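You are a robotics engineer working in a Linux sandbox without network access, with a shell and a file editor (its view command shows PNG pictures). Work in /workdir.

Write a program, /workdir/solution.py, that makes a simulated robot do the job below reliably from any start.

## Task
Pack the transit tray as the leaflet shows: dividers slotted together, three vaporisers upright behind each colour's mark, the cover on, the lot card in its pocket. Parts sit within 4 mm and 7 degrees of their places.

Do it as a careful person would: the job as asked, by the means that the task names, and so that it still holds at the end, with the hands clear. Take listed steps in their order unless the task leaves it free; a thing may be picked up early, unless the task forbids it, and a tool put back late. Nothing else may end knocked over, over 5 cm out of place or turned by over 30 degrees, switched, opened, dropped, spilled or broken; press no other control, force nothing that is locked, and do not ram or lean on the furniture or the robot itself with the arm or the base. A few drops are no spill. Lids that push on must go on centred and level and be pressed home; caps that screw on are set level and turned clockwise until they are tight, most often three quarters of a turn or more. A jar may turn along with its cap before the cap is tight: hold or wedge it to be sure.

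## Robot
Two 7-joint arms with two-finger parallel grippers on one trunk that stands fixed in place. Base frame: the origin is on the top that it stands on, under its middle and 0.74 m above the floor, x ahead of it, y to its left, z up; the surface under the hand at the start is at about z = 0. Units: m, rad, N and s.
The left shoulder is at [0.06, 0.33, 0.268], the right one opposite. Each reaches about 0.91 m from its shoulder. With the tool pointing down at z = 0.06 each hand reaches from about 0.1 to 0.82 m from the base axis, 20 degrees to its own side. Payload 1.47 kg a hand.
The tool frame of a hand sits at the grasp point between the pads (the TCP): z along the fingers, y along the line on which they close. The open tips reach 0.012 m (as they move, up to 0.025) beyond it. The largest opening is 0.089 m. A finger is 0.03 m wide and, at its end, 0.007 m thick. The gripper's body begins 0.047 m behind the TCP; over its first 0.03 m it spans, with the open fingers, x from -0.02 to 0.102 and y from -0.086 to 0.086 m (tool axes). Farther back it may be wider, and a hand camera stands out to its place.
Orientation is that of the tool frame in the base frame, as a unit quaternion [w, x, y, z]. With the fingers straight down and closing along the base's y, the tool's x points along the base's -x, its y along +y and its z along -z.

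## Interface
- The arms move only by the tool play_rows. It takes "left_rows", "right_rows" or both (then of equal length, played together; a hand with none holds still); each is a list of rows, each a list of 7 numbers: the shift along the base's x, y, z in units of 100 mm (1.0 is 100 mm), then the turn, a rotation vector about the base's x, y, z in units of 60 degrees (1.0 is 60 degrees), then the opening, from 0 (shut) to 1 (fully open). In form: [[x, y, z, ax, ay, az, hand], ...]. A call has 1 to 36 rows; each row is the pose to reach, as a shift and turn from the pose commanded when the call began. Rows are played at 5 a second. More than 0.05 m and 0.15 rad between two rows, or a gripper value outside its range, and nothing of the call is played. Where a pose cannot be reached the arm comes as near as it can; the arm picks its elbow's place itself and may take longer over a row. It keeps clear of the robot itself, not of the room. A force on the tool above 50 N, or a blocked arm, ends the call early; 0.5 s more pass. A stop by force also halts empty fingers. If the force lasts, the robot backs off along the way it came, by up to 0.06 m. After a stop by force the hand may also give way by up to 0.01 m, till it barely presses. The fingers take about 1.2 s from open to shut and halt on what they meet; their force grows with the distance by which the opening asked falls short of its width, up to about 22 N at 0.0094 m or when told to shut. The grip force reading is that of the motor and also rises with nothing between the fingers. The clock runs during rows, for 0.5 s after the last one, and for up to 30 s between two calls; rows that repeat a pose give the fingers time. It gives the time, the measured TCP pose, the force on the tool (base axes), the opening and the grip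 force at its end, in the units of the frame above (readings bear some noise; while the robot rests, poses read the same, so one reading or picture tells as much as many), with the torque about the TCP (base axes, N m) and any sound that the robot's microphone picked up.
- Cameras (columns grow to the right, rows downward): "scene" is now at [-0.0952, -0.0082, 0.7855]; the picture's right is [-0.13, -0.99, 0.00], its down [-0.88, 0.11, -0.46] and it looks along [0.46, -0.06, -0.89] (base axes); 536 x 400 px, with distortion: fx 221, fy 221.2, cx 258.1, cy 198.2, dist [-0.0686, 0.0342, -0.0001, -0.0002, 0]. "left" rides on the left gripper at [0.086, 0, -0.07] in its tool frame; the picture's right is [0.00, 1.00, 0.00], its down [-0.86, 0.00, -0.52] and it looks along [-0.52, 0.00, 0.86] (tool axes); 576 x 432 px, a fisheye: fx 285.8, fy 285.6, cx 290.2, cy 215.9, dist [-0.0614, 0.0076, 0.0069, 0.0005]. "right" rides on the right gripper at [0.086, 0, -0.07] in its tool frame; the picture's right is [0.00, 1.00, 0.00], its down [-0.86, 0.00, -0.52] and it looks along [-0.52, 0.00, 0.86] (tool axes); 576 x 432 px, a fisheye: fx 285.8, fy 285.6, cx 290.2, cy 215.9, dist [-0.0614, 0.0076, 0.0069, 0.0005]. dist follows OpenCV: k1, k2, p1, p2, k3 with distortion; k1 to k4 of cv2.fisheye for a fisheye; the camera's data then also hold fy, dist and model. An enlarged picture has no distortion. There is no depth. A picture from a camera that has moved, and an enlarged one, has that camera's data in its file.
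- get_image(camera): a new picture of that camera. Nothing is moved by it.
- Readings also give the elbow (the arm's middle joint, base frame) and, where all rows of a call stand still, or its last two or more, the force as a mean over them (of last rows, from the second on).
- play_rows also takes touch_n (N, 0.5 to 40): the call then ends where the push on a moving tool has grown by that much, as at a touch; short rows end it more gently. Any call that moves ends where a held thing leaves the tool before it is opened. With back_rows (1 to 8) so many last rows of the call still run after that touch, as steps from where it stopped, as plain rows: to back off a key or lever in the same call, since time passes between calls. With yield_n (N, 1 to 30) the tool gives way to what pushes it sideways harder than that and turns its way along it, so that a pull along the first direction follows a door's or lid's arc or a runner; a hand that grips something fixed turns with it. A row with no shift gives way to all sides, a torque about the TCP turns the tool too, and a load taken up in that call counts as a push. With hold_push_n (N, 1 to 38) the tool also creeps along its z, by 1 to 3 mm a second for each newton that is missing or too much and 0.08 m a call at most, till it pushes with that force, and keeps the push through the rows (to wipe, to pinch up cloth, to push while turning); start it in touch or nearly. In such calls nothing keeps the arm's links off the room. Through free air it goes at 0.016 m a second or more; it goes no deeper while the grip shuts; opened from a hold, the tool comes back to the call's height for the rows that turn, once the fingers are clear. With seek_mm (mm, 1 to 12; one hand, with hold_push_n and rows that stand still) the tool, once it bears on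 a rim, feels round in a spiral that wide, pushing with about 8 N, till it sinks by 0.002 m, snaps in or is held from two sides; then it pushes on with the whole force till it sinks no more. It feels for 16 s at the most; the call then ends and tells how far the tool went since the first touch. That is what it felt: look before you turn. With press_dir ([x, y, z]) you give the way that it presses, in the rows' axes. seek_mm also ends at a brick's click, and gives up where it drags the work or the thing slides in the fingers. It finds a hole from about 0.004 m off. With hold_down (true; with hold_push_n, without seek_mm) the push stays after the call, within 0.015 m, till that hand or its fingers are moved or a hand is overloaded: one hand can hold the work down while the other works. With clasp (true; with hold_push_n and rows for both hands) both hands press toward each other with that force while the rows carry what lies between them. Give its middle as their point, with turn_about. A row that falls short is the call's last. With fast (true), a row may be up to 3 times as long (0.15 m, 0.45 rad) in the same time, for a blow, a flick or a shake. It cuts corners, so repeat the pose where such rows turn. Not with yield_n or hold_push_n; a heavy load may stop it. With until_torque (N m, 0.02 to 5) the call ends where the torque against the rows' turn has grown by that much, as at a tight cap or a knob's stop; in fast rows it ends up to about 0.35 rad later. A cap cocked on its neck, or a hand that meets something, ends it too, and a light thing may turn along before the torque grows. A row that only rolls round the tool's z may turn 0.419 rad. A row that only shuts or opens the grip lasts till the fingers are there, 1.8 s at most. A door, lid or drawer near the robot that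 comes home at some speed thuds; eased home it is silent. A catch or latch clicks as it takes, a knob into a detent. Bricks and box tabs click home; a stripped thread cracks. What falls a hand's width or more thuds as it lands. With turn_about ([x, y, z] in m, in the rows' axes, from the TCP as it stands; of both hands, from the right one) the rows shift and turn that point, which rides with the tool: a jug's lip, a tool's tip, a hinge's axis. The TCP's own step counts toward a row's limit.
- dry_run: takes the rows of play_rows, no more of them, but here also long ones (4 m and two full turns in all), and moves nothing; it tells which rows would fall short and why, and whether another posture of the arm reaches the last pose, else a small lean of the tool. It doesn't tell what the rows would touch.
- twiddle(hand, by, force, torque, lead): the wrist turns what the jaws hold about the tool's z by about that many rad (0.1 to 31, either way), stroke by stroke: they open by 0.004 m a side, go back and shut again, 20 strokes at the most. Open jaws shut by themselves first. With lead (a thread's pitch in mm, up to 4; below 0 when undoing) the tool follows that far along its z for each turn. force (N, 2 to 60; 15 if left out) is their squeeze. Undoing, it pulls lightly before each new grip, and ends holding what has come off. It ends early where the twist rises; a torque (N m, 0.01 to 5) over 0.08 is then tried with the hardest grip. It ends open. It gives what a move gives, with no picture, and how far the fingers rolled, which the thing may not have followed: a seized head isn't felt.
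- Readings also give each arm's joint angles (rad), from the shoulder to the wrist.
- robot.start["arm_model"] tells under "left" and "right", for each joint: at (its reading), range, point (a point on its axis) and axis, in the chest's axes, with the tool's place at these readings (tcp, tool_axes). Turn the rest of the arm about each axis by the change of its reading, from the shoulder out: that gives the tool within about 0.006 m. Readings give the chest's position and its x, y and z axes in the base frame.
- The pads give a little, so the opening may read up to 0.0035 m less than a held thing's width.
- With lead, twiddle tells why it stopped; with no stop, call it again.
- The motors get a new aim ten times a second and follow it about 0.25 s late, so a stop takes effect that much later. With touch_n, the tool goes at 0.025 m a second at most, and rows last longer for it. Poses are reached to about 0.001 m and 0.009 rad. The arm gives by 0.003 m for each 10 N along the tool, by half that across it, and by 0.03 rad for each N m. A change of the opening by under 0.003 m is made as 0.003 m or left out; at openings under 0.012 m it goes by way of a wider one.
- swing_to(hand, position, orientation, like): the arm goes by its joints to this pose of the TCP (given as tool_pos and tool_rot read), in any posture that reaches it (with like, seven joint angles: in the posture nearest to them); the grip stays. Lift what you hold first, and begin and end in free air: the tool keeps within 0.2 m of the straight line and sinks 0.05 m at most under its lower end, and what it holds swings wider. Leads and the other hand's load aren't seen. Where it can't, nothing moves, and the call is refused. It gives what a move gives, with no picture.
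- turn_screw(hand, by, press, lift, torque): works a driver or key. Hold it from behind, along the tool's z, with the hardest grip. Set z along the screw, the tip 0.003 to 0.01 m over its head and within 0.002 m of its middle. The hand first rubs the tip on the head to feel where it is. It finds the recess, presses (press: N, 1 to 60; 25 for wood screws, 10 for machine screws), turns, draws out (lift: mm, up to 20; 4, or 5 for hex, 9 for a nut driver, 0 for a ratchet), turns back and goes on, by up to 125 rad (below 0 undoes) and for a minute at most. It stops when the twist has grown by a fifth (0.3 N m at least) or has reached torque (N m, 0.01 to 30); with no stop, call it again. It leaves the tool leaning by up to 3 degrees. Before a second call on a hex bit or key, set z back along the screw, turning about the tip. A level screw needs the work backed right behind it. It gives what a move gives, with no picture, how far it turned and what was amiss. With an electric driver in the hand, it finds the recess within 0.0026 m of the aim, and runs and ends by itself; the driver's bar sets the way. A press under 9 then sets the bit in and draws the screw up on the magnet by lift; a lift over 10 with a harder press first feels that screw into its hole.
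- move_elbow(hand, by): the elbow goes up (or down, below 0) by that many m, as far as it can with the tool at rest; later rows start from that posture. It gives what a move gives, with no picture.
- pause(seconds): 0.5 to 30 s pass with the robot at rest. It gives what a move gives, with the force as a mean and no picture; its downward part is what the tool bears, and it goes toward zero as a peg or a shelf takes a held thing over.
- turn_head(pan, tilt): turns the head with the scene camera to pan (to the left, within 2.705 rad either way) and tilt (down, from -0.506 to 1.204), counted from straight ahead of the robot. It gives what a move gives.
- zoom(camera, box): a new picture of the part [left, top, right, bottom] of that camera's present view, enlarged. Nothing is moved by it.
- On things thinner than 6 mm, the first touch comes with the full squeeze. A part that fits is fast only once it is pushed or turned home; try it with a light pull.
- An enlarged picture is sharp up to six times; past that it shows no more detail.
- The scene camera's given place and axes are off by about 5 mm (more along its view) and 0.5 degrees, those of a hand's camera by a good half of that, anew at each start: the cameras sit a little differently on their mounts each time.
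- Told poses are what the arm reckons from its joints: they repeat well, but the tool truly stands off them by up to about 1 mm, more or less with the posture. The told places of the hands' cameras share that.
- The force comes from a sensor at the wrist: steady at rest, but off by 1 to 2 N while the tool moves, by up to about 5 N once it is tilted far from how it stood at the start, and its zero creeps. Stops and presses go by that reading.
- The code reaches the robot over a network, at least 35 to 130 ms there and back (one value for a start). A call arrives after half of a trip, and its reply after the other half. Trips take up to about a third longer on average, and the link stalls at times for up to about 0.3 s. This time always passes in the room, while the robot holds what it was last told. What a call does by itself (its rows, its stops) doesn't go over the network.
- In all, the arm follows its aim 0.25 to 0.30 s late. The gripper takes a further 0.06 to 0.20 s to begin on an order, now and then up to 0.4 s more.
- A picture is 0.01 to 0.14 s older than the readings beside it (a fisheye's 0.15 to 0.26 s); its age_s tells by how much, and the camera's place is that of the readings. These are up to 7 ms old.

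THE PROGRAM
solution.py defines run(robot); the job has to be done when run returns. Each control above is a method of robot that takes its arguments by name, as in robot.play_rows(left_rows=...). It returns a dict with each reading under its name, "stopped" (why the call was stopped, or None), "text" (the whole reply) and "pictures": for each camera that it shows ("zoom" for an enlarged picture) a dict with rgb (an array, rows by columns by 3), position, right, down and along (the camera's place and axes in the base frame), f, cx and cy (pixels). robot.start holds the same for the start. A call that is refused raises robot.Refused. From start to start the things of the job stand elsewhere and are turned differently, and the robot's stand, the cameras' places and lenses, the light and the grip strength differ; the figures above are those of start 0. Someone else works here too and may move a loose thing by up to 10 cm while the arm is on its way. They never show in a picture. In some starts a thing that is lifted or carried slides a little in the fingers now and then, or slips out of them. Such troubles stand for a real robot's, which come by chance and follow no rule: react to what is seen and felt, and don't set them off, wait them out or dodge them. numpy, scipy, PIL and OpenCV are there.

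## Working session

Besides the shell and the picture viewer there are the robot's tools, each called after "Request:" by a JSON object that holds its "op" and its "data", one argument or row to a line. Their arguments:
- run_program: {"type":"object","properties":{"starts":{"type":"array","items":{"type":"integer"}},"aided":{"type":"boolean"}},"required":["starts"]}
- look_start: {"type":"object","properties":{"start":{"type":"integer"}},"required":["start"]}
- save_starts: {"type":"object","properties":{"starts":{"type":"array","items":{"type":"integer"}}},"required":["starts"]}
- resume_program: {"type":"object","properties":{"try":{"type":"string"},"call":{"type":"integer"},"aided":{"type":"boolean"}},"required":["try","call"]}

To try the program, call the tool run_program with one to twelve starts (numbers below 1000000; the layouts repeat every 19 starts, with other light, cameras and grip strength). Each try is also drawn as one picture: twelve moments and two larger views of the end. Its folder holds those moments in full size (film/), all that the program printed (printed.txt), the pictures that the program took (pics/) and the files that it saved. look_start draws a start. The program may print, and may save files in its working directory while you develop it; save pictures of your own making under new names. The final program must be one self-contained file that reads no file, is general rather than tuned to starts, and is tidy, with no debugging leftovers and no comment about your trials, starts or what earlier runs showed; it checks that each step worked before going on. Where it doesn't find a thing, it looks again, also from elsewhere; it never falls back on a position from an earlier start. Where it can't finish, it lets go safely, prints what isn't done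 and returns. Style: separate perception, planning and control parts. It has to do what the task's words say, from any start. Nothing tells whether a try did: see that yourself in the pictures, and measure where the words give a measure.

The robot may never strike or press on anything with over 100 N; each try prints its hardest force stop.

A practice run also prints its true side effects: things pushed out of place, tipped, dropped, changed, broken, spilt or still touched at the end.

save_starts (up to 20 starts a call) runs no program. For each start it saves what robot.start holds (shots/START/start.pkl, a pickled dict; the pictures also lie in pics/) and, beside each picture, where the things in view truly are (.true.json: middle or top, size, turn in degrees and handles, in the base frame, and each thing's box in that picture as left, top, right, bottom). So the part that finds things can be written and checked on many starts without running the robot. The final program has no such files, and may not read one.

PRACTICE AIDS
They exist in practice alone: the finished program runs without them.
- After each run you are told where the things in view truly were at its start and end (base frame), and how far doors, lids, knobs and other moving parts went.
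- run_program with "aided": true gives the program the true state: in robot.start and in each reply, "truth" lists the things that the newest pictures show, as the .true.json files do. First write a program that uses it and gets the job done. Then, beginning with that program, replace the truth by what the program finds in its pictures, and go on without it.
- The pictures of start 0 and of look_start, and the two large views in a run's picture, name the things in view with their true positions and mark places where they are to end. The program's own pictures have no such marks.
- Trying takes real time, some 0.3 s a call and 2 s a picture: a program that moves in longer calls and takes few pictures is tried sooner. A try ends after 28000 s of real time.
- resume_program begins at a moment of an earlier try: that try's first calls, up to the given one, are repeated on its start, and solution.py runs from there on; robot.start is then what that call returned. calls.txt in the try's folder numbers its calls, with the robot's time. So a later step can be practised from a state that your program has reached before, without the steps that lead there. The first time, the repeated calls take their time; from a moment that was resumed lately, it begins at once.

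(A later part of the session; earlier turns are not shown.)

```bash
cd /workdir && wc -l src/*.py && cat src/a_head.py src/b_shapes.py
```

```text
  116 src/a_head.py
  233 src/b_shapes.py
  429 src/c_see.py
  295 src/d_plan.py
  143 src/e_arm.py
  350 src/f_job.py
  127 src/z_dev.py
 1693 total
"""Packs the transit tray: dividers, vaporisers, cover and lot card.

Lengths are in millimetres and angles in radians; poses are 4 x 4 matrices in
the robot's base frame. The frame of a part sits in the middle of its
underside, with x along its long side and z up. The frame of the tray has x
towards the card pocket; its colour marks are on the -y wall.
"""
import itertools
from collections import namedtuple
from dataclasses import dataclass

import cv2
import numpy as np
from scipy.optimize import least_squares
from scipy.spatial.transform import Rotation


# =============================================================================
# Geometry
# =============================================================================

def shift(x=0.0, y=0.0, z=0.0):
    pose = np.eye(4)
    pose[:3, 3] = x, y, z
    return pose


def turn(x=0.0, y=0.0, z=0.0):
    """The pose that turns by a rotation vector."""
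    pose = np.eye(4)
    pose[:3, :3] = cv2.Rodrigues(np.array([x, y, z], float))[0]
    return pose


def nudge(twist):
    """The pose for a shift (three numbers) and a rotation vector (three more)."""
    return shift(*twist[:3]) @ turn(*twist[3:])


def on_table(x, y, yaw, z=0.0):
    return shift(x, y, z) @ turn(z=yaw)


def inverse(pose):
    return np.linalg.inv(pose)


def moved(pose, points):
    return np.asarray(points, float) @ pose[:3, :3].T + pose[:3, 3]


def heading(pose):
    return np.arctan2(pose[1, 0], pose[0, 0])


def wrap(angle):
    return (angle + np.pi) % (2 * np.pi) - np.pi


def rotation_between(start, end):
    """The rotation vector, in base axes, that turns one pose into another."""
    return Rotation.from_matrix(end[:3, :3] @ start[:3, :3].T).as_rotvec()


def distance(a, b):
    return np.linalg.norm(a[:3, 3] - b[:3, 3])


def ramp(value, low, high):
    return np.clip((value - low) / (high - low), 0.0, 1.0)


def around(reach, step):
    """Evenly spaced values from -reach to reach."""
    return np.arange(-int(reach / step), int(reach / step) + 1) * step


class Box(namedtuple("Box", "pose low high")):
    """A solid block between two corners in the frame of a pose."""

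    def at(self, pose):
        return Box(pose @ self.pose, self.low, self.high)

    def lattice(self, count=2):
        axes = [np.linspace(a, b, count) for a, b in zip(self.low, self.high)]
        return moved(self.pose, list(itertools.product(*axes)))

    def gap(self, points):
        """The distance of each point from the block, negative inside it."""
        local = moved(inverse(self.pose), points)
        beyond = np.maximum(self.low - local, local - self.high)
        return np.linalg.norm(np.maximum(beyond, 0), axis=1) + np.minimum(beyond.max(1), 0)

    def hides(self, points, eye):
        back = inverse(self.pose)
        local = moved(back, points)
        ray = moved(back, eye) - local
        ray[ray == 0] = 1e-9
        first, second = (self.low - local) / ray, (self.high - local) / ray
        enter, leave = np.minimum(first, second).max(1), np.maximum(first, second).min(1)
        return (enter < leave) & (leave > 0) & (enter < 1)


def block(x, y, z):
    """A Box from three ranges; a single number stands for a range about zero."""
    ranges = np.array([(-r, r) if np.isscalar(r) else r for r in (x, y, z)], float)
    return Box(np.eye(4), ranges[:, 0], ranges[:, 1])


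def hidden(points, eye, boxes):
    out = np.zeros(len(points), bool)
    for box in boxes:
        out |= box.hides(points, eye)
    return out


# =============================================================================
# The things of the job and the hand
# =============================================================================

PITCH_X, PITCH_Y = 42.6, 28.6           # of the tray's cells
FLOOR, LEDGE, RIM = 3.5, 23.4, 37.8     # heights of the tray
POCKET_X, POCKET_TOP = 103.5, 21.6
RACK_FLOOR, RACK_PITCH = 3.9, 24.0
COLOURS = ("pink", "orange", "white", "teal")

FINGERTIP = 24.7                        # beyond the TCP, at narrow openings
FULL_OPENING = 88.8
POINT_DOWN = turn(x=np.pi)              # tool z down, hand camera towards +x
CAMERA_MOUNT = shift(86.0, 0.0, -70.0) @ turn(y=-0.5439) @ turn(z=np.pi / 2)


class Shape:
    """The edges of a rigid thing as sample points, and the blocks that fill it."""

    def __init__(self):
        self.points, self.tangents, self.facing = (np.zeros((0, 3)) for _ in range(3))
        self.columns, self.solids = [], []

    def add(self, points, tangents, facing):
        self.points = np.vstack([self.points, points])
        self.tangents = np.vstack([self.tangents, np.broadcast_to(tangents, points.shape)])
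        self.facing = np.vstack([self.facing, np.broadcast_to(facing, points.shape)])

    def line(self, start, end, step=4.0, facing=(0, 0, 0)):
        """A straight edge; with facing, it shows only from that side."""
        start, span = np.array(start, float), np.subtract(end, start)
        count = max(1, round(np.linalg.norm(span) / step))
        self.add(start + np.outer((np.arange(count) + 0.5) / count, span),
                 span / np.linalg.norm(span), facing)

    def frame(self, x, y, z, corner, step=4.0):
        """The four straight sides of a level rectangle."""
        (x0, x1), (y0, y1) = x, y
        for side in (y0, y1):
            self.line((x0 + corner, side, z), (x1 - corner, side, z), step)
        for side in (x0, x1):
            self.line((side, y0 + corner, z), (side, y1 - corner, z), step / 2)

    def ring(self, a, b, radius, z, slope, step=1.5):
        """A level rounded rectangle under a face whose normal rises by slope."""
        points, normals = rounded_outline(a, b, radius, step)
        self.add(np.c_[points, np.full(len(points), z)],
                 np.c_[-normals[:, 1], normals[:, 0], np.zeros(len(points))],
                 np.c_[normals * np.cos(slope), np.full(len(points), np.sin(slope))])

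    def column(self, a, b, radius, z0, z1, step=2.0):
        """An upright rounded prism, whose outline depends on where it is seen from."""
        self.columns.append((rounded_outline(a, b, radius, 0.3)[0], np.arange(z0, z1, step)))

    def seen_from(self, eye):
        """The edge points that show from a place in the thing's frame, with tangents."""
        shows = ((eye - self.points) * self.facing).sum(1) >= 0
        points, tangents = [self.points[shows]], [self.tangents[shows]]
        for outline, heights in self.columns:
            ray = outline - eye[:2]
            bearing = np.arctan2(ray[:, 0] * eye[1] - ray[:, 1] * eye[0], -ray @ eye[:2])
            if np.ptp(bearing) < 2.0:
                for limb in outline[[bearing.argmin(), bearing.argmax()]]:
                    points.append(np.c_[np.tile(limb, (len(heights), 1)), heights])
                    tangents.append(np.tile([0.0, 0.0, 1.0], (len(heights), 1)))
        points, tangents = np.vstack(points), np.vstack(tangents)
        ray = eye - points
        ray /= np.linalg.norm(ray, axis=1, keepdims=True)
        shows = ~hidden(points + 0.3 * ray, eye, self.solids) & (abs((ray * tangents).sum(1)) < 0.97)
        return points[shows], tangents[shows]


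def rounded_outline(a, b, radius, step):
    """Points round a rounded rectangle and their outward normals."""
    points, normals = [], []
    for quarter, (sx, sy) in enumerate([(1, 1), (-1, 1), (-1, -1), (1, -1)]):
        centre = np.array([sx * (a - radius), sy * (b - radius)])
        count = max(1, round(radius * np.pi / 2 / step))
        for angle in (quarter + (np.arange(count) + 0.5) / count) * np.pi / 2:
            normals.append(np.array([np.cos(angle), np.sin(angle)]))
            points.append(centre + radius * normals[-1])
        angle = (quarter + 1) * np.pi / 2
        normal = np.array([np.cos(angle), np.sin(angle)])
        length = 2 * ((a, b)[quarter % 2] - radius)
        count = round(length / step)
        for along in (np.arange(count) + 0.5) * length / max(count, 1):
            normals.append(normal)
            points.append(centre + radius * normal + along * np.array([-normal[1], normal[0]]))
    return np.array(points), np.array(normals)


def between_notches(half_length, notches, half_width):
    """The stretches of an edge that its notches leave."""
    ends = [-half_length] + [n + s * half_width for n in notches for s in (-1, 1)] + [half_length]
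    return list(zip(ends[::2], ends[1::2]))


def tray_shape():
    shape = Shape()
    x, y = 83.9, 41.6
    grooves_x, grooves_y = (-PITCH_X, 0.0, PITCH_X), (-PITCH_Y / 2, PITCH_Y / 2)
    for side in (-1, 1):
        for z in (RIM, FLOOR):
            for a, b in between_notches(x - 1.5, grooves_x, 5.0):
                shape.line((a, side * y, z), (b, side * y, z), 6.0)
            for a, b in between_notches(y - 1.5, grooves_y, 5.0):
                shape.line((side * x, a, z), (side * x, b, z), 3.0)
        for edge in (-1.7, 1.7):
            for groove in grooves_x:
                shape.line((groove + edge, side * y, 8), (groove + edge, side * y, 34), 6.0)
            for groove in grooves_y:
                shape.line((side * x, groove + edge, 8), (side * x, groove + edge, 34), 6.0)
        for out, z, outside in ((7.0, RIM, 1), (8.1, RIM - 1.1, -1)):      # the rim's chamfer
            shape.line((-x, side * (y + out), z), (x, side * (y + out), z), 6.0, (0, side * outside, 0))
            shape.line((side * (x + out), -y, z), (side * (x + out), y, z), 3.0, (side * outside, 0, 0))
    for z in (0.0, LEDGE):
        shape.frame((-96.5, 96.5), (-54.2, 54.2), z, 6.0)
    for side in (-1, 1):
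        shape.line((98, side * 36.2, POCKET_TOP), (108, side * 36.2, POCKET_TOP), 2.0)
    shape.line((110.8, -33, POCKET_TOP), (110.8, 33, POCKET_TOP), 2.0)
    shape.line((110.5, -33, 0), (110.5, 33, 0), 2.0)
    for side in (-1, 1):
        shape.solids += [
            block(sorted((side * (x + 0.3), side * 91.0)), 48.7, (-5, RIM - 0.3)),
            block(91.0, sorted((side * (y + 0.3), side * 48.7)), (-5, RIM - 0.3)),
            block(sorted((side * (x + 0.3), side * 96.2)), 53.9, (-5, LEDGE - 0.3)),
            block(96.2, sorted((side * (y + 0.3), side * 53.9)), (-5, LEDGE - 0.3))]
    shape.solids += [block(90.0, 50.0, (-5, FLOOR - 0.3)),
                     block((96.0, 110.2), 35.8, (-5, POCKET_TOP - 0.3))]
    return shape


def plate_shape(length, thickness, height, slots=()):
    shape = Shape()
    x, y = length / 2, thickness / 2
    for side in (-1, 1):
        for a, b in between_notches(x - 1.0, slots, 4.0):
            shape.line((a, side * y, height), (b, side * y, height), 4.0)
        shape.line((side * x, -0.7, height), (side * x, 0.7, height), 0.14)
        shape.line((side * x, -0.7, 0), (side * x, 0.7, 0), 0.2, facing=(side, 0, 0))
        for slot in slots:
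            shape.line((slot + side * 3.2, -0.6, height), (slot + side * 3.2, 0.6, height), 0.3)
        shape.line((side * (x - 2), -y, 0), (side * 30, -y, 0), facing=(0, -1, 0))
        shape.line((side * (x - 2), y, 0), (side * 30, y, 0), facing=(0, 1, 0))
        for face in (-y, y):
            shape.line((side * x, face, 4), (side * x, face, height - 1), 3.0)
            for slot in slots:
                shape.line((slot + side * 1.7, face, 26), (slot + side * 1.7, face, height - 3),
                           2.5, facing=(0, face, 0))
    shape.solids = [block(x - 0.1, y - 0.1, (0.1, height - 0.1))]
    return shape


def vaporiser_shape():
    shape = Shape()
    up = np.pi / 2
    shape.ring(4.05, 1.45, 1.44, 109.3, up, 0.6)        # the slot in the mouthpiece
    shape.ring(10.0, 4.0, 3.5, 109.3, up)
    shape.ring(11.3, 5.3, 5.0, 96.9, 0.0)
    shape.ring(18.6, 11.8, 9.0, 91.2, 0.8)
    for z in (71.7, 77.0):                              # the band
        shape.ring(19.0, 12.0, 9.0, z, 0.0)
    shape.ring(19.0, 12.0, 9.0, 0.8, 0.0)
    shape.column(19.0, 12.0, 9.0, 6.0, 90.0, 3.0)
    shape.column(11.3, 5.3, 5.0, 99.0, 107.5, 1.5)
    shape.solids = [block(18.6, 5.0, (0.5, 90.5)), block(12.0, 11.6, (0.5, 90.5)),
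                    block(16.1, 9.1, (0.5, 90.5)), block(9.5, 3.8, (90, 109.0))]
    return shape


def load_shape():
    """The mouthpieces of a full tray, which show through the cover when the tray does not."""
    shape, one = Shape(), Shape()
    one.ring(4.05, 1.45, 1.44, FLOOR + 109.3, np.pi / 2, 1.0)
    for column, row in itertools.product((-1.5, -0.5, 0.5, 1.5), (-1, 0, 1)):
        shape.add(one.points + (column * PITCH_X, row * PITCH_Y, 0), one.tangents, one.facing)
    return shape


def cover_shape():
    shape = Shape()
    shape.frame((-95.5, 95.5), (-53.2, 53.2), 95.7, 5.0)
    for side in (-1, 1):
        shape.line((-90, side * 53.2, 0), (90, side * 53.2, 0), facing=(0, side, 0))
        shape.line((side * 95.5, -48, 0), (side * 95.5, 48, 0), facing=(side, 0, 0))
    shape.ring(28.0, 8.0, 6.2, 119.2, np.pi / 2, 3.0)   # the handle
    shape.ring(28.0, 8.0, 6.2, 99.0, 0.0, 3.0)
    shape.column(28.0, 8.0, 6.2, 101.0, 117.0)
    shape.solids = [block(26.0, 6.0, (99.0, 119.0))]
    return shape


# half: half the size along x and y; grip_z: the height of the fingertips on
# the part; width: its thickness there.
Kind = namedtuple("Kind", "name shape half height grip_z width")
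LONG = Kind("long divider", plate_shape(175.8, 2.6, 46.0, (-PITCH_X, 0.0, PITCH_X)),
            (87.9, 1.3), 46.0, 20.0, 2.6)
SHORT = Kind("short divider", plate_shape(91.2, 2.6, 46.0), (45.6, 1.3), 46.0, 29.0, 2.6)
CARD = Kind("lot card", plate_shape(60.0, 2.4, 52.0), (30.0, 1.2), 52.0, 45.0, 2.4)
VAPORISER = Kind("vaporiser", vaporiser_shape(), (19.0, 12.0), 109.3, 99.0, 10.6)
COVER = Kind("cover", cover_shape(), (95.5, 53.2), 119.2, 103.0, 16.0)
TRAY, LOAD = tray_shape(), load_shape()
TRAY_BLOCK = block((-97, 111), 55, (0, 50))
RACK_ORDER = (LONG, LONG, SHORT, SHORT, SHORT, CARD)


def bulk(kind, margin=0.0):
    """Blocks that enclose a part."""
    x, y = kind.half[0] + margin, kind.half[1] + margin
    if kind is VAPORISER:
        return [block(x, y, (0, 94.0 + margin)), block(11.3 + margin, 5.3 + margin, (90, 109.3 + margin))]
    if kind is COVER:
        return [block(x, y, (0, 99.0 + margin)), block(28 + margin, 8 + margin, (90, 119.2 + margin))]
    return [block(x, y, (0, kind.height + margin))]


def hand_blocks(opening):
    """Blocks that enclose the fingers, their links and the palm, in the tool frame."""
    gap = opening / 2
    tip = FINGERTIP - max(0.0, opening - 45.0) * 0.29
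    blocks = [block(24.0, 52.0, (-77, -46))]
    for side in (-1, 1):
        blocks += [block(16.5, sorted((side * gap, side * (gap + 7))), (tip - 43, tip + 0.7)),
                   block(11.0, sorted((side * gap, side * (gap + 13.5))), (tip - 43, tip - 7)),
                   block(11.0, sorted((side * (gap - 1), side * (gap + 20))), (-50, tip - 41)),
                   block(11.0, sorted((side * gap, side * (gap + 50))), (-75, tip - 52))]
    return blocks


WRIST_BLOCKS = [block(40.0, 54.0, (-210, -77)), block((68, 112), 20.0, (-110, -62)),
                block((-59, -30), 22.0, (-123, -78))]
```

```bash
cd /workdir && cat src/c_see.py
```

```text
# =============================================================================
# Perception: pictures
# =============================================================================

class Lens:
    """The projection of a picture: a fisheye, or a pinhole for enlarged ones."""

    def __init__(self, picture):
        self.size = np.array(picture["rgb"].shape[1::-1])
        self.focal = np.array([picture["f"], picture.get("fy", picture["f"])])
        self.centre = np.array([picture["cx"], picture["cy"]])
        self.bend = picture["dist"] if picture.get("model") == "fisheye" else None

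    def radius(self, angle):
        return angle * np.polyval([*self.bend[::-1], 1.0], angle * angle)

    def project(self, points):
        """The pixels of points given in the camera's frame."""
        if self.bend is None:
            scale = 1.0 / np.maximum(points[..., 2], 1e-3)
        else:
            off_axis = np.maximum(np.hypot(points[..., 0], points[..., 1]), 1e-9)
            scale = self.radius(np.minimum(np.arctan2(off_axis, points[..., 2]), 1.4)) / off_axis
        return self.centre + self.focal * points[..., :2] * scale[..., None]

    def rays(self, pixels):
        plane = (pixels - self.centre) / self.focal
        if self.bend is None:
            return np.c_[plane, np.ones(len(plane))]
        radius = np.maximum(np.linalg.norm(plane, axis=1), 1e-9)
        angles = np.linspace(0.0, 1.4, 200)
        angle = np.interp(radius, self.radius(angles), angles)
        return np.c_[plane * (np.sin(angle) / radius)[:, None], np.cos(angle)]

    def covers(self, pixels, margin):
        inside = ((pixels > margin) & (pixels < self.size - 1 - margin)).all(-1)
        if self.bend is not None:
            inside &= np.linalg.norm(pixels - self.centre, axis=-1) < self.size[0] / 2 - 6 - margin
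        return inside


def sample(image, pixels):
    """An image's values at an array of pixels with two leading axes."""
    return cv2.remap(image, pixels.astype(np.float32), None, cv2.INTER_LINEAR,
                     borderMode=cv2.BORDER_REPLICATE)


def bench_colour(rgb):
    """The colour of the green bench top in a wide picture, as a white reference."""
    pixels = rgb[:280:3, 60:-60:3].reshape(-1, 3).astype(float) + 1
    red, green, blue = np.log(pixels).T
    bench = (abs(green - red - 0.42) < 0.24) & (abs(green - blue - 0.11) < 0.13) & (pixels[:, 1] > 45)
    return np.median(pixels[bench], axis=0) if bench.sum() > 500 else np.array([85.0, 125.0, 112.0])


class View:
    """A picture of a hand camera, with the pose of the tool that carries it."""

    def __init__(self, picture, tool, opening, mount, bench):
        self.rgb, self.lens = picture["rgb"], Lens(picture)
        self.tool, self.camera = tool, tool @ mount
        self.eye = self.camera[:3, 3]
        self.hand = [b.at(tool) for b in hand_blocks(opening)]
        self.bench = bench
        self.smooth = cv2.GaussianBlur(16 * np.sqrt(self.rgb.astype(np.float32)), (0, 0), 0.8)
        self.colours, self.edges = {}, {}

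    def project(self, points):
        return self.lens.project(moved(inverse(self.camera), points))

    def colour(self, name):
        """For each pixel, how well it matches a named colour (0 to 1)."""
        if not self.colours:
            soft = cv2.GaussianBlur(self.rgb.astype(np.float32), (0, 0), 0.7)
            self.colours = {key: np.uint8(255 * share) for key, share in colour_classes(soft, self.bench).items()}
        return self.colours[name] / np.float32(255)

    def shows(self, point):
        point = np.reshape(point, (1, 3))
        return self.lens.covers(self.project(point), 12)[0] and not hidden(point, self.eye, self.hand)[0]

    def clear(self):
        """For each pixel, 1 where it shows the room and 0 where it shows the hand."""
        width, height = self.lens.size
        pixels = np.stack(np.meshgrid(np.arange(1.5, width, 4), np.arange(1.5, height, 4)), -1)
        flat = pixels.reshape(-1, 2)
        far = moved(self.camera, 500 * self.lens.rays(flat))
        free = self.lens.covers(flat, 1) & ~hidden(far, self.eye, self.hand)
        free = cv2.erode(free.reshape(pixels.shape[:2]).astype(np.float32), np.ones((3, 3)))
        return cv2.resize(free, (width, height))


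def colour_classes(rgb, bench):
    tone = np.log((rgb + 8) / (bench + 8)).astype(np.float32)
    light, red, blue = tone[..., 1], tone[..., 0] - tone[..., 1], tone[..., 2] - tone[..., 1]
    grey = ramp(np.hypot(red - 0.34, blue - 0.12), 0.24, 0.12)
    return {"pink": ramp(red, 0.48, 0.7) * ramp(blue, 0.14, 0.27),
            "orange": ramp(red, 0.62, 0.8) * ramp(blue, -0.15, -0.35),
            "teal": ramp(red, -0.15, -0.45) * ramp(blue, 0.45, 0.3) * ramp(blue, -0.15, -0.02),
            "white": grey * ramp(light, -0.35, -0.02),
            "dark": grey * ramp(light, -0.35, -0.6),
            "blue": ramp(blue, 0.33, 0.52) * ramp(red, 0.4, 0.25),
            "misty": ramp(np.hypot(red - 0.17, blue - 0.16), 0.15, 0.08),
            "brown": ramp(abs(red - 0.57), 0.3, 0.18) * ramp(blue, 0.05, -0.06),
            "yellow": ramp(abs(red - 0.38), 0.3, 0.18) * ramp(blue, -0.15, -0.35)}


# =============================================================================
# Perception: finding things roughly, by colour
# =============================================================================

CELL = 2.5


class Plan:
    """Maps from above of where several views agree on a colour at a height."""

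    def __init__(self, views, centre=(320.0, -50.0), reach=(330.0, 680.0)):
        self.views = [(view, view.clear()) for view in views]
        self.x, self.y = (np.arange(c - r, c + r, CELL) for c, r in zip(centre, reach))
        self.lookups = {}

    def lookup(self, z):
        if z not in self.lookups:
            self.lookups = dict(list(self.lookups.items())[-3:])
            grid = np.stack(np.meshgrid(self.x, self.y, [z], indexing="ij"), -1)[:, :, 0]
            self.lookups[z] = []
            for view, clear in self.views:
                pixels = view.project(grid).astype(np.float32)
                steep = (view.eye[2] - z) / np.linalg.norm(view.eye - grid, axis=-1)
                weight = (sample(clear, pixels) * steep ** 6).astype(np.float32)
                self.lookups[z].append((view, pixels, weight))
        return self.lookups[z]

    def layer(self, colour, heights):
        total = 0.0
        for z in heights:
            looks = self.lookup(z)
            seen = sum(sample(view.colour(colour), pixels) * weight for view, pixels, weight in looks)
            total = total + seen / (sum(weight for _, _, weight in looks) + 0.01)
        return total / len(heights)

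    def match(self, stencils, yaws, count=1, apart=30.0):
        """The best places for stencils, as (score, pose).

        Each stencil is a layer, a weight and a test that tells which points of
        the thing's own frame it covers; the last item is its reach.
        """
        best = np.full((len(self.x), len(self.y)), -9.0, np.float32)
        best_yaw = np.zeros_like(best)
        for yaw in yaws:
            score = 0.0
            for layer, weight, covers, reach in stencils:
                steps = np.arange(-int(reach / CELL), int(reach / CELL) + 1) * CELL
                dx, dy = np.meshgrid(steps, steps, indexing="ij")
                kernel = covers(dx * np.cos(yaw) + dy * np.sin(yaw),
                                dy * np.cos(yaw) - dx * np.sin(yaw)).astype(np.float32)
                score = score + cv2.filter2D(layer, -1, kernel * (weight / kernel.sum()),
                                             borderType=cv2.BORDER_CONSTANT)
            best_yaw[score > best] = yaw
            best = np.maximum(best, score)
        found = []
        for _ in range(count):
            i, j = np.unravel_index(best.argmax(), best.shape)
            found.append((float(best[i, j]), on_table(self.x[i], self.y[j], best_yaw[i, j])))
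            best[np.hypot(*np.meshgrid(self.x - self.x[i], self.y - self.y[j], indexing="ij")) < apart] = -9
        return found


def slab(a, b, x0=0.0, y0=0.0):
    """A stencil's test for a rectangle with half sides a and b."""
    return lambda x, y: ramp(abs(x - x0), a + 1.5, a - 1.5) * ramp(abs(y - y0), b + 1.5, b - 1.5)


def border(a, b, width):
    """A stencil's test for a strip round such a rectangle."""
    return lambda x, y: slab(a + width, b + width)(x, y) - slab(a, b)(x, y)


def spot_tray(plan):
    dark = plan.layer("dark", (8.0, 20.0))
    outline = lambda x, y: border(83, 41, 12)(x, y) + slab(6, 35, 103)(x, y)
    around = lambda x, y: border(100, 58, 10)(x, y) * (1 - slab(10, 40, 105)(x, y))
    return plan.match([(dark, 1.0, outline, 120), (dark, -0.8, around, 132)],
                      np.radians(np.arange(0, 360, 4)))[0]


def spot_rack(plan, first):
    """The rack, in the frame of its first slot, when it holds the parts from first on."""
    slots = list(enumerate(RACK_ORDER))[first:]
    middle = RACK_PITCH * (first + 5) / 2
    brown, yellow = plan.layer("brown", (36.0, 46.0)), plan.layer("yellow", (36.0, 46.0, 54.0))
    card = slab(30, 2.5, 0, 5 * RACK_PITCH - middle)
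    stencils = [(yellow, 0.4 if first < 5 else 1.0, card, 75)]
    if first < 5:
        strips = [slab(kind.half[0], 2.5, 0, k * RACK_PITCH - middle) for k, kind in slots[:-1]]
        ends = [slab(6, 4, side * (kind.half[0] + 10), k * RACK_PITCH - middle)
                for k, kind in slots[:-1] for side in (-1, 1)]
        stencils += [(brown, 1.0, lambda x, y: sum(s(x, y) for s in strips), 110),
                     (brown, -0.6, lambda x, y: sum(s(x, y) for s in ends), 125)]
    else:
        stencils += [(yellow, -1.0, border(33, 8, 8), 48),
                     (plan.layer("dark", (8.0,)), 0.3, slab(22, 55, 0, -62), 122)]
    score, pose = plan.match(stencils, np.radians(np.arange(0, 360, 4)))[0]
    return score, pose @ shift(y=-middle)


def spot_cover(plan, z=0.0):
    blue, misty = plan.layer("blue", (z + 100.0, z + 116.0)), plan.layer("misty", (z + 95.0,))
    return plan.match([(blue, 1.0, slab(27, 7), 32), (blue, -1.0, border(33, 13, 10), 50),
                       (misty, 0.3, border(80, 38, 12), 108), (misty, -0.2, border(100, 58, 10), 132)],
                      np.radians(np.arange(0, 180, 4)))[0]


def spot_vaporisers(plan, colour, count):
    body = plan.layer(colour, (62.0, 84.0, 93.0))
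    top = plan.layer(colour, (104.0,))
    return plan.match([(body, 0.7, slab(17, 10), 24), (top, 0.3, slab(11, 5), 16),
                       (body, -0.7, border(22, 15, 7), 40)],
                      np.radians(np.arange(0, 180, 10)), count)


# =============================================================================
# Perception: placing things exactly, by their edges
# =============================================================================

Fit = namedtuple("Fit", "pose quality")


def edge_maps(view, blur):
    """How clearly each pixel lies on an edge, for eight directions of its normal."""
    blur = round(max(blur, 0.6), 1)
    if blur not in view.edges:
        dx, dy = (cv2.Sobel(view.smooth, -1, *order, scale=0.25) for order in ((1, 0), (0, 1)))
        xx, xy, yy = (dx * dx).sum(2), (dx * dy).sum(2), (dy * dy).sum(2)
        maps = []
        for angle in np.arange(8) * np.pi / 8:
            c, s = np.cos(angle), np.sin(angle)
            across = c * c * xx + 2 * c * s * xy + s * s * yy
            strength = np.sqrt(np.maximum(across - 2 * (xx + yy - across), 0))
            maps.append(np.uint8(255 * cv2.GaussianBlur(np.tanh(strength / 14), (0, 0), blur)))
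        view.edges = {blur: np.array(maps)}
    return view.edges[blur]


def visible_edges(view, shape, to_camera, clutter):
    """A shape's edge points that a view shows, with their pixels, normals and scale."""
    points, tangents = shape.seen_from(inverse(to_camera)[:3, 3])
    seen = moved(to_camera, points)
    pixels = view.lens.project(seen)
    keep = view.lens.covers(pixels, 4) & (seen[:, 2] > 20)
    keep &= ~hidden(moved(view.camera, seen), view.eye, clutter)
    points, tangents, pixels, seen = points[keep], tangents[keep], pixels[keep], seen[keep]
    along = view.lens.project(moved(to_camera, points + 0.1 * tangents)) - pixels
    along /= np.linalg.norm(along, axis=1, keepdims=True) + 1e-12
    scale = view.lens.focal[0] / np.linalg.norm(seen, axis=1)
    return points, pixels, np.c_[-along[:, 1], along[:, 0]], scale


def edge_scores(view, shape, poses, offsets, clutter, step):
    """How well a shape's edges match a view for each pose and each offset (base axes)."""
    back = inverse(view.camera)
    scores, maps = np.zeros((len(poses), len(offsets))), None
    for k, pose in enumerate(poses):
        points, _, normals, scale = visible_edges(view, shape, back @ pose, view.hand + clutter)
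        if len(points) < 10:
            continue
        if maps is None:
            maps = edge_maps(view, 0.45 * step * np.median(scale))
        some = slice(None, None, 1 + len(points) // 260)
        bins = np.rint(np.arctan2(normals[some, 1], normals[some, 0]) * 8 / np.pi).astype(int) % 8
        pixels = view.lens.project(moved(back @ pose, points[some]) + (offsets @ back[:3, :3].T)[:, None])
        u, v = np.moveaxis(np.rint(np.clip(pixels, 0, view.lens.size - 1)).astype(int), -1, 0)
        scores[k] = (maps[bins, v, u] * view.lens.covers(pixels, 1)).mean(1) / 255
    return scores


def scan(view, shape, poses, offsets, clutter, step):
    """The best of some poses, each tried at all offsets."""
    scores = edge_scores(view, shape, poses, np.array(offsets, float), clutter, step)
    best, offset = np.unravel_index(scores.argmax(), scores.shape)
    return shift(*offsets[offset]) @ poses[best]


def vouch(views, kind, poses):
    """The best of some rough poses of a part, and how well the three nearest views bear it out."""
    middle = moved(poses[0], (0, 0, 0.9 * kind.height))
    near = sorted((view for view in views if view.shows(middle)),
                  key=lambda view: np.linalg.norm(view.eye - middle))[:3]
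    if len(near) < 2:
        return Fit(poses[0], 0.0)
    offsets = np.array(list(itertools.product(around(8.8, 1.25), around(8.8, 1.25), [0.0])))
    scores = np.array([edge_scores(view, kind.shape, poses, offsets, [], 0.0) for view in near])
    best = scores.max(2).sum(0).argmax()
    return Fit(shift(*offsets[scores[:, best].argmax(1)].mean(0)) @ poses[best], scores[:, best].max(1).mean())


def nearest_edges(view, pixels, normals, reach):
    """Each pixel's offset along its normal to the clearest edge within reach, or NaN."""
    steps = np.arange(-np.ceil(reach) - 1, np.ceil(reach) + 1.1, 0.5)
    line = pixels[:, None] + steps[None, :, None] * normals[:, None]
    along = np.c_[-normals[:, 1], normals[:, 0]][:, None]
    profile = sum(sample(view.smooth, line + k * along) for k in (-2, -1, 0, 1, 2)) / 5
    slope, steps = np.linalg.norm(profile[:, 3:] - profile[:, :-3], axis=2), steps[1:-2] + 0.25
    inner = slope[:, 1:-1]
    peak = (inner >= slope[:, :-2]) & (inner > slope[:, 2:]) & (inner > 1.6)
    merit = peak * np.sqrt(inner) * np.exp(-(steps[1:-1] / reach) ** 2)
    rows, at = np.arange(len(pixels)), merit.argmax(1) + 1
    before, top, after = (slope[rows, at + k] for k in (-1, 0, 1))
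    offset = steps[at] + 0.25 * (before - after) / np.minimum(before - 2 * top + after, -1e-6)
    return np.where(merit.max(1) > 0, offset, np.nan), top


def settle(views, shape, to_camera, spread, clutter, start=0.0):
    """Adjusts parameters till a shape's edges lie on those of the pictures.

    to_camera(parameters, view) is the shape's pose in a view's camera frame
    and spread the size that each parameter is expected to have. Returns the
    parameters and, for each view, the share of edge points that agree.
    """
    spread = np.array(spread, float)
    values = start / spread
    for reach in (2.0, 1.4, 1.0, 0.7, 0.6):
        matches = []
        for view in views:
            points, pixels, normals, scale = visible_edges(
                view, shape, to_camera(values * spread, view), view.hand + clutter)
            if len(points) < 10:
                return values * spread, [0.0] * len(views)
            offset, slope = nearest_edges(view, pixels, normals, max(1.8, reach * np.median(scale)))
            hit = np.isfinite(offset)
            matches.append((view, points[hit], (pixels + offset[:, None] * normals)[hit], normals[hit],
                            scale[hit], np.tanh(slope[hit] / 8), len(points)))

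        def misses(trial):
            return [((view.lens.project(moved(to_camera(trial * spread, view), points)) - target)
                     * normals).sum(1) / scale for view, points, target, normals, scale, _, _ in matches]

        miss = np.concatenate(misses(values))
        slopes = np.column_stack([(np.concatenate(misses(values + 0.01 * unit)) - miss) / 0.01
                                  for unit in np.eye(len(values))])
        clarity = np.concatenate([match[5] for match in matches])
        change = np.zeros(len(values))
        for _ in range(6):
            weight = clarity / (1 + ((miss + slopes @ change) / (0.35 * reach)) ** 2) / 0.8 ** 2
            change = -np.linalg.solve(slopes.T * weight @ slopes + np.eye(len(values)),
                                      slopes.T * weight @ miss + values)
        values += change
    return values * spread, [((abs(miss) < np.maximum(0.35, 0.7 / match[4])) * match[5]).sum() / match[6]
                             for miss, match in zip(misses(values), matches)]


def fit_standing(view, shape, guess, clutter=(), reach=10.0, swing=0.1, swing_step=0.025, lift=0.0):
    """The pose of a thing that stands level, within reach, swing and lift of a guess."""
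    clutter, step = list(clutter), max(1.0, reach / 14)
    scanned = scan(view, shape, [guess @ turn(z=yaw) for yaw in around(swing, swing_step)],
                   list(itertools.product(around(reach, step), around(reach, step), around(lift, 3.0))),
                   clutter, step)

    def refine(start):
        values, (quality,) = settle([view], shape, lambda p, v: inverse(v.camera) @ start @ on_table(*p),
                                    (5.0, 5.0, 0.1, lift + 1e-3), clutter)
        return Fit(start @ on_table(*values), quality)

    as_guessed, elsewhere = refine(guess), refine(scanned)
    return elsewhere if elsewhere.quality > as_guessed.quality + 0.02 else as_guessed


def fit_mount(views, poses, shape, clutter, known=None):
    """A camera's mount and the pose of a thing on the bench, from views at several turns of the hand.

    poses tells where the thing seems to stand in each view by itself, and
    known where the other camera has found it.
    """
    doubt = (9.0, 9.0, 0.1) if known is None else (1.0, 1.0, 0.005)
    spread = np.array([*doubt, 3, 3, 6, 0.005, 0.005, 0.005])
    points = shape.points[::20]
    first = shift(z=-poses[0][2, 3]) @ poses[0] if known is None else known

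    def to_camera(p, view):
        return inverse(view.tool @ CAMERA_MOUNT @ nudge(p[3:])) @ first @ on_table(*p[:3])

    def misses(p):
        return np.concatenate([p / spread] + [
            (view.lens.project(moved(to_camera(p, view), points)) - view.project(moved(pose, points))).ravel() / 6
            for view, pose in zip(views, poses)])

    start = least_squares(misses, np.zeros(9), x_scale=spread).x
    values, quality = settle(views, shape, to_camera, spread, clutter, start)
    return CAMERA_MOUNT @ nudge(values[3:]), Fit(first @ on_table(*values[:3]), min(quality))


def fit_held(view, shape, hold):
    """The pose, in the tool frame, of a part between the fingers."""
    pads = shift(z=FINGERTIP - 6.0)

    def to_camera(p, v):
        return inverse(v.camera) @ v.tool @ pads @ nudge(p) @ inverse(pads) @ hold

    values, (quality,) = settle([view], shape, to_camera, (0.7, 1.0, 0.2, 0.003, 0.002, 0.006), [])
    return Fit(pads @ nudge(values) @ inverse(pads) @ hold, quality)


def find_vaporisers(views, plan, colour, tray, count):
    """Up to so many upright vaporisers of a colour that stand outside the tray, the surest first."""
    fits = []
    for rank, (score, pose) in enumerate(spot_vaporisers(plan, colour, 90)):
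        if score < 0.05 or (rank >= 8 and sum(fit.quality > 0.66 for fit in fits) >= count):
            break
        if distance(pose, tray) < 560 and TRAY_BLOCK.at(tray).gap(pose[None, :3, 3])[0] > 5:
            fits.append(vouch(views, VAPORISER, [on_table(*pose[:2, 3], yaw) for yaw in around(1.5, 0.21)]))
    return sorted((fit for fit in fits if fit.quality > 0.6), key=lambda fit: -fit.quality)[:count]


def colour_shares(view, points):
    """How much of each vaporiser colour a view shows at some points."""
    pixels = view.project(points)[None]
    return np.array([sample(view.colour(name), pixels).mean() for name in COLOURS])


def read_marks(view, tray):
    """The colours of the four marks from -x to +x, and the clearness of the worst."""
    shares = [colour_shares(view, block((x - 11, x + 11), (-54.3, -54.3), (8.5, 15.5)).at(tray).lattice(5))
              for x in PITCH_X * (np.arange(4) - 1.5)]
    order = max(itertools.permutations(range(4)),
                key=lambda order: sum(shares[k][c] for k, c in enumerate(order)))
    return [COLOURS[c] for c in order], sorted(shares[k][c] for k, c in enumerate(order))[1]
```

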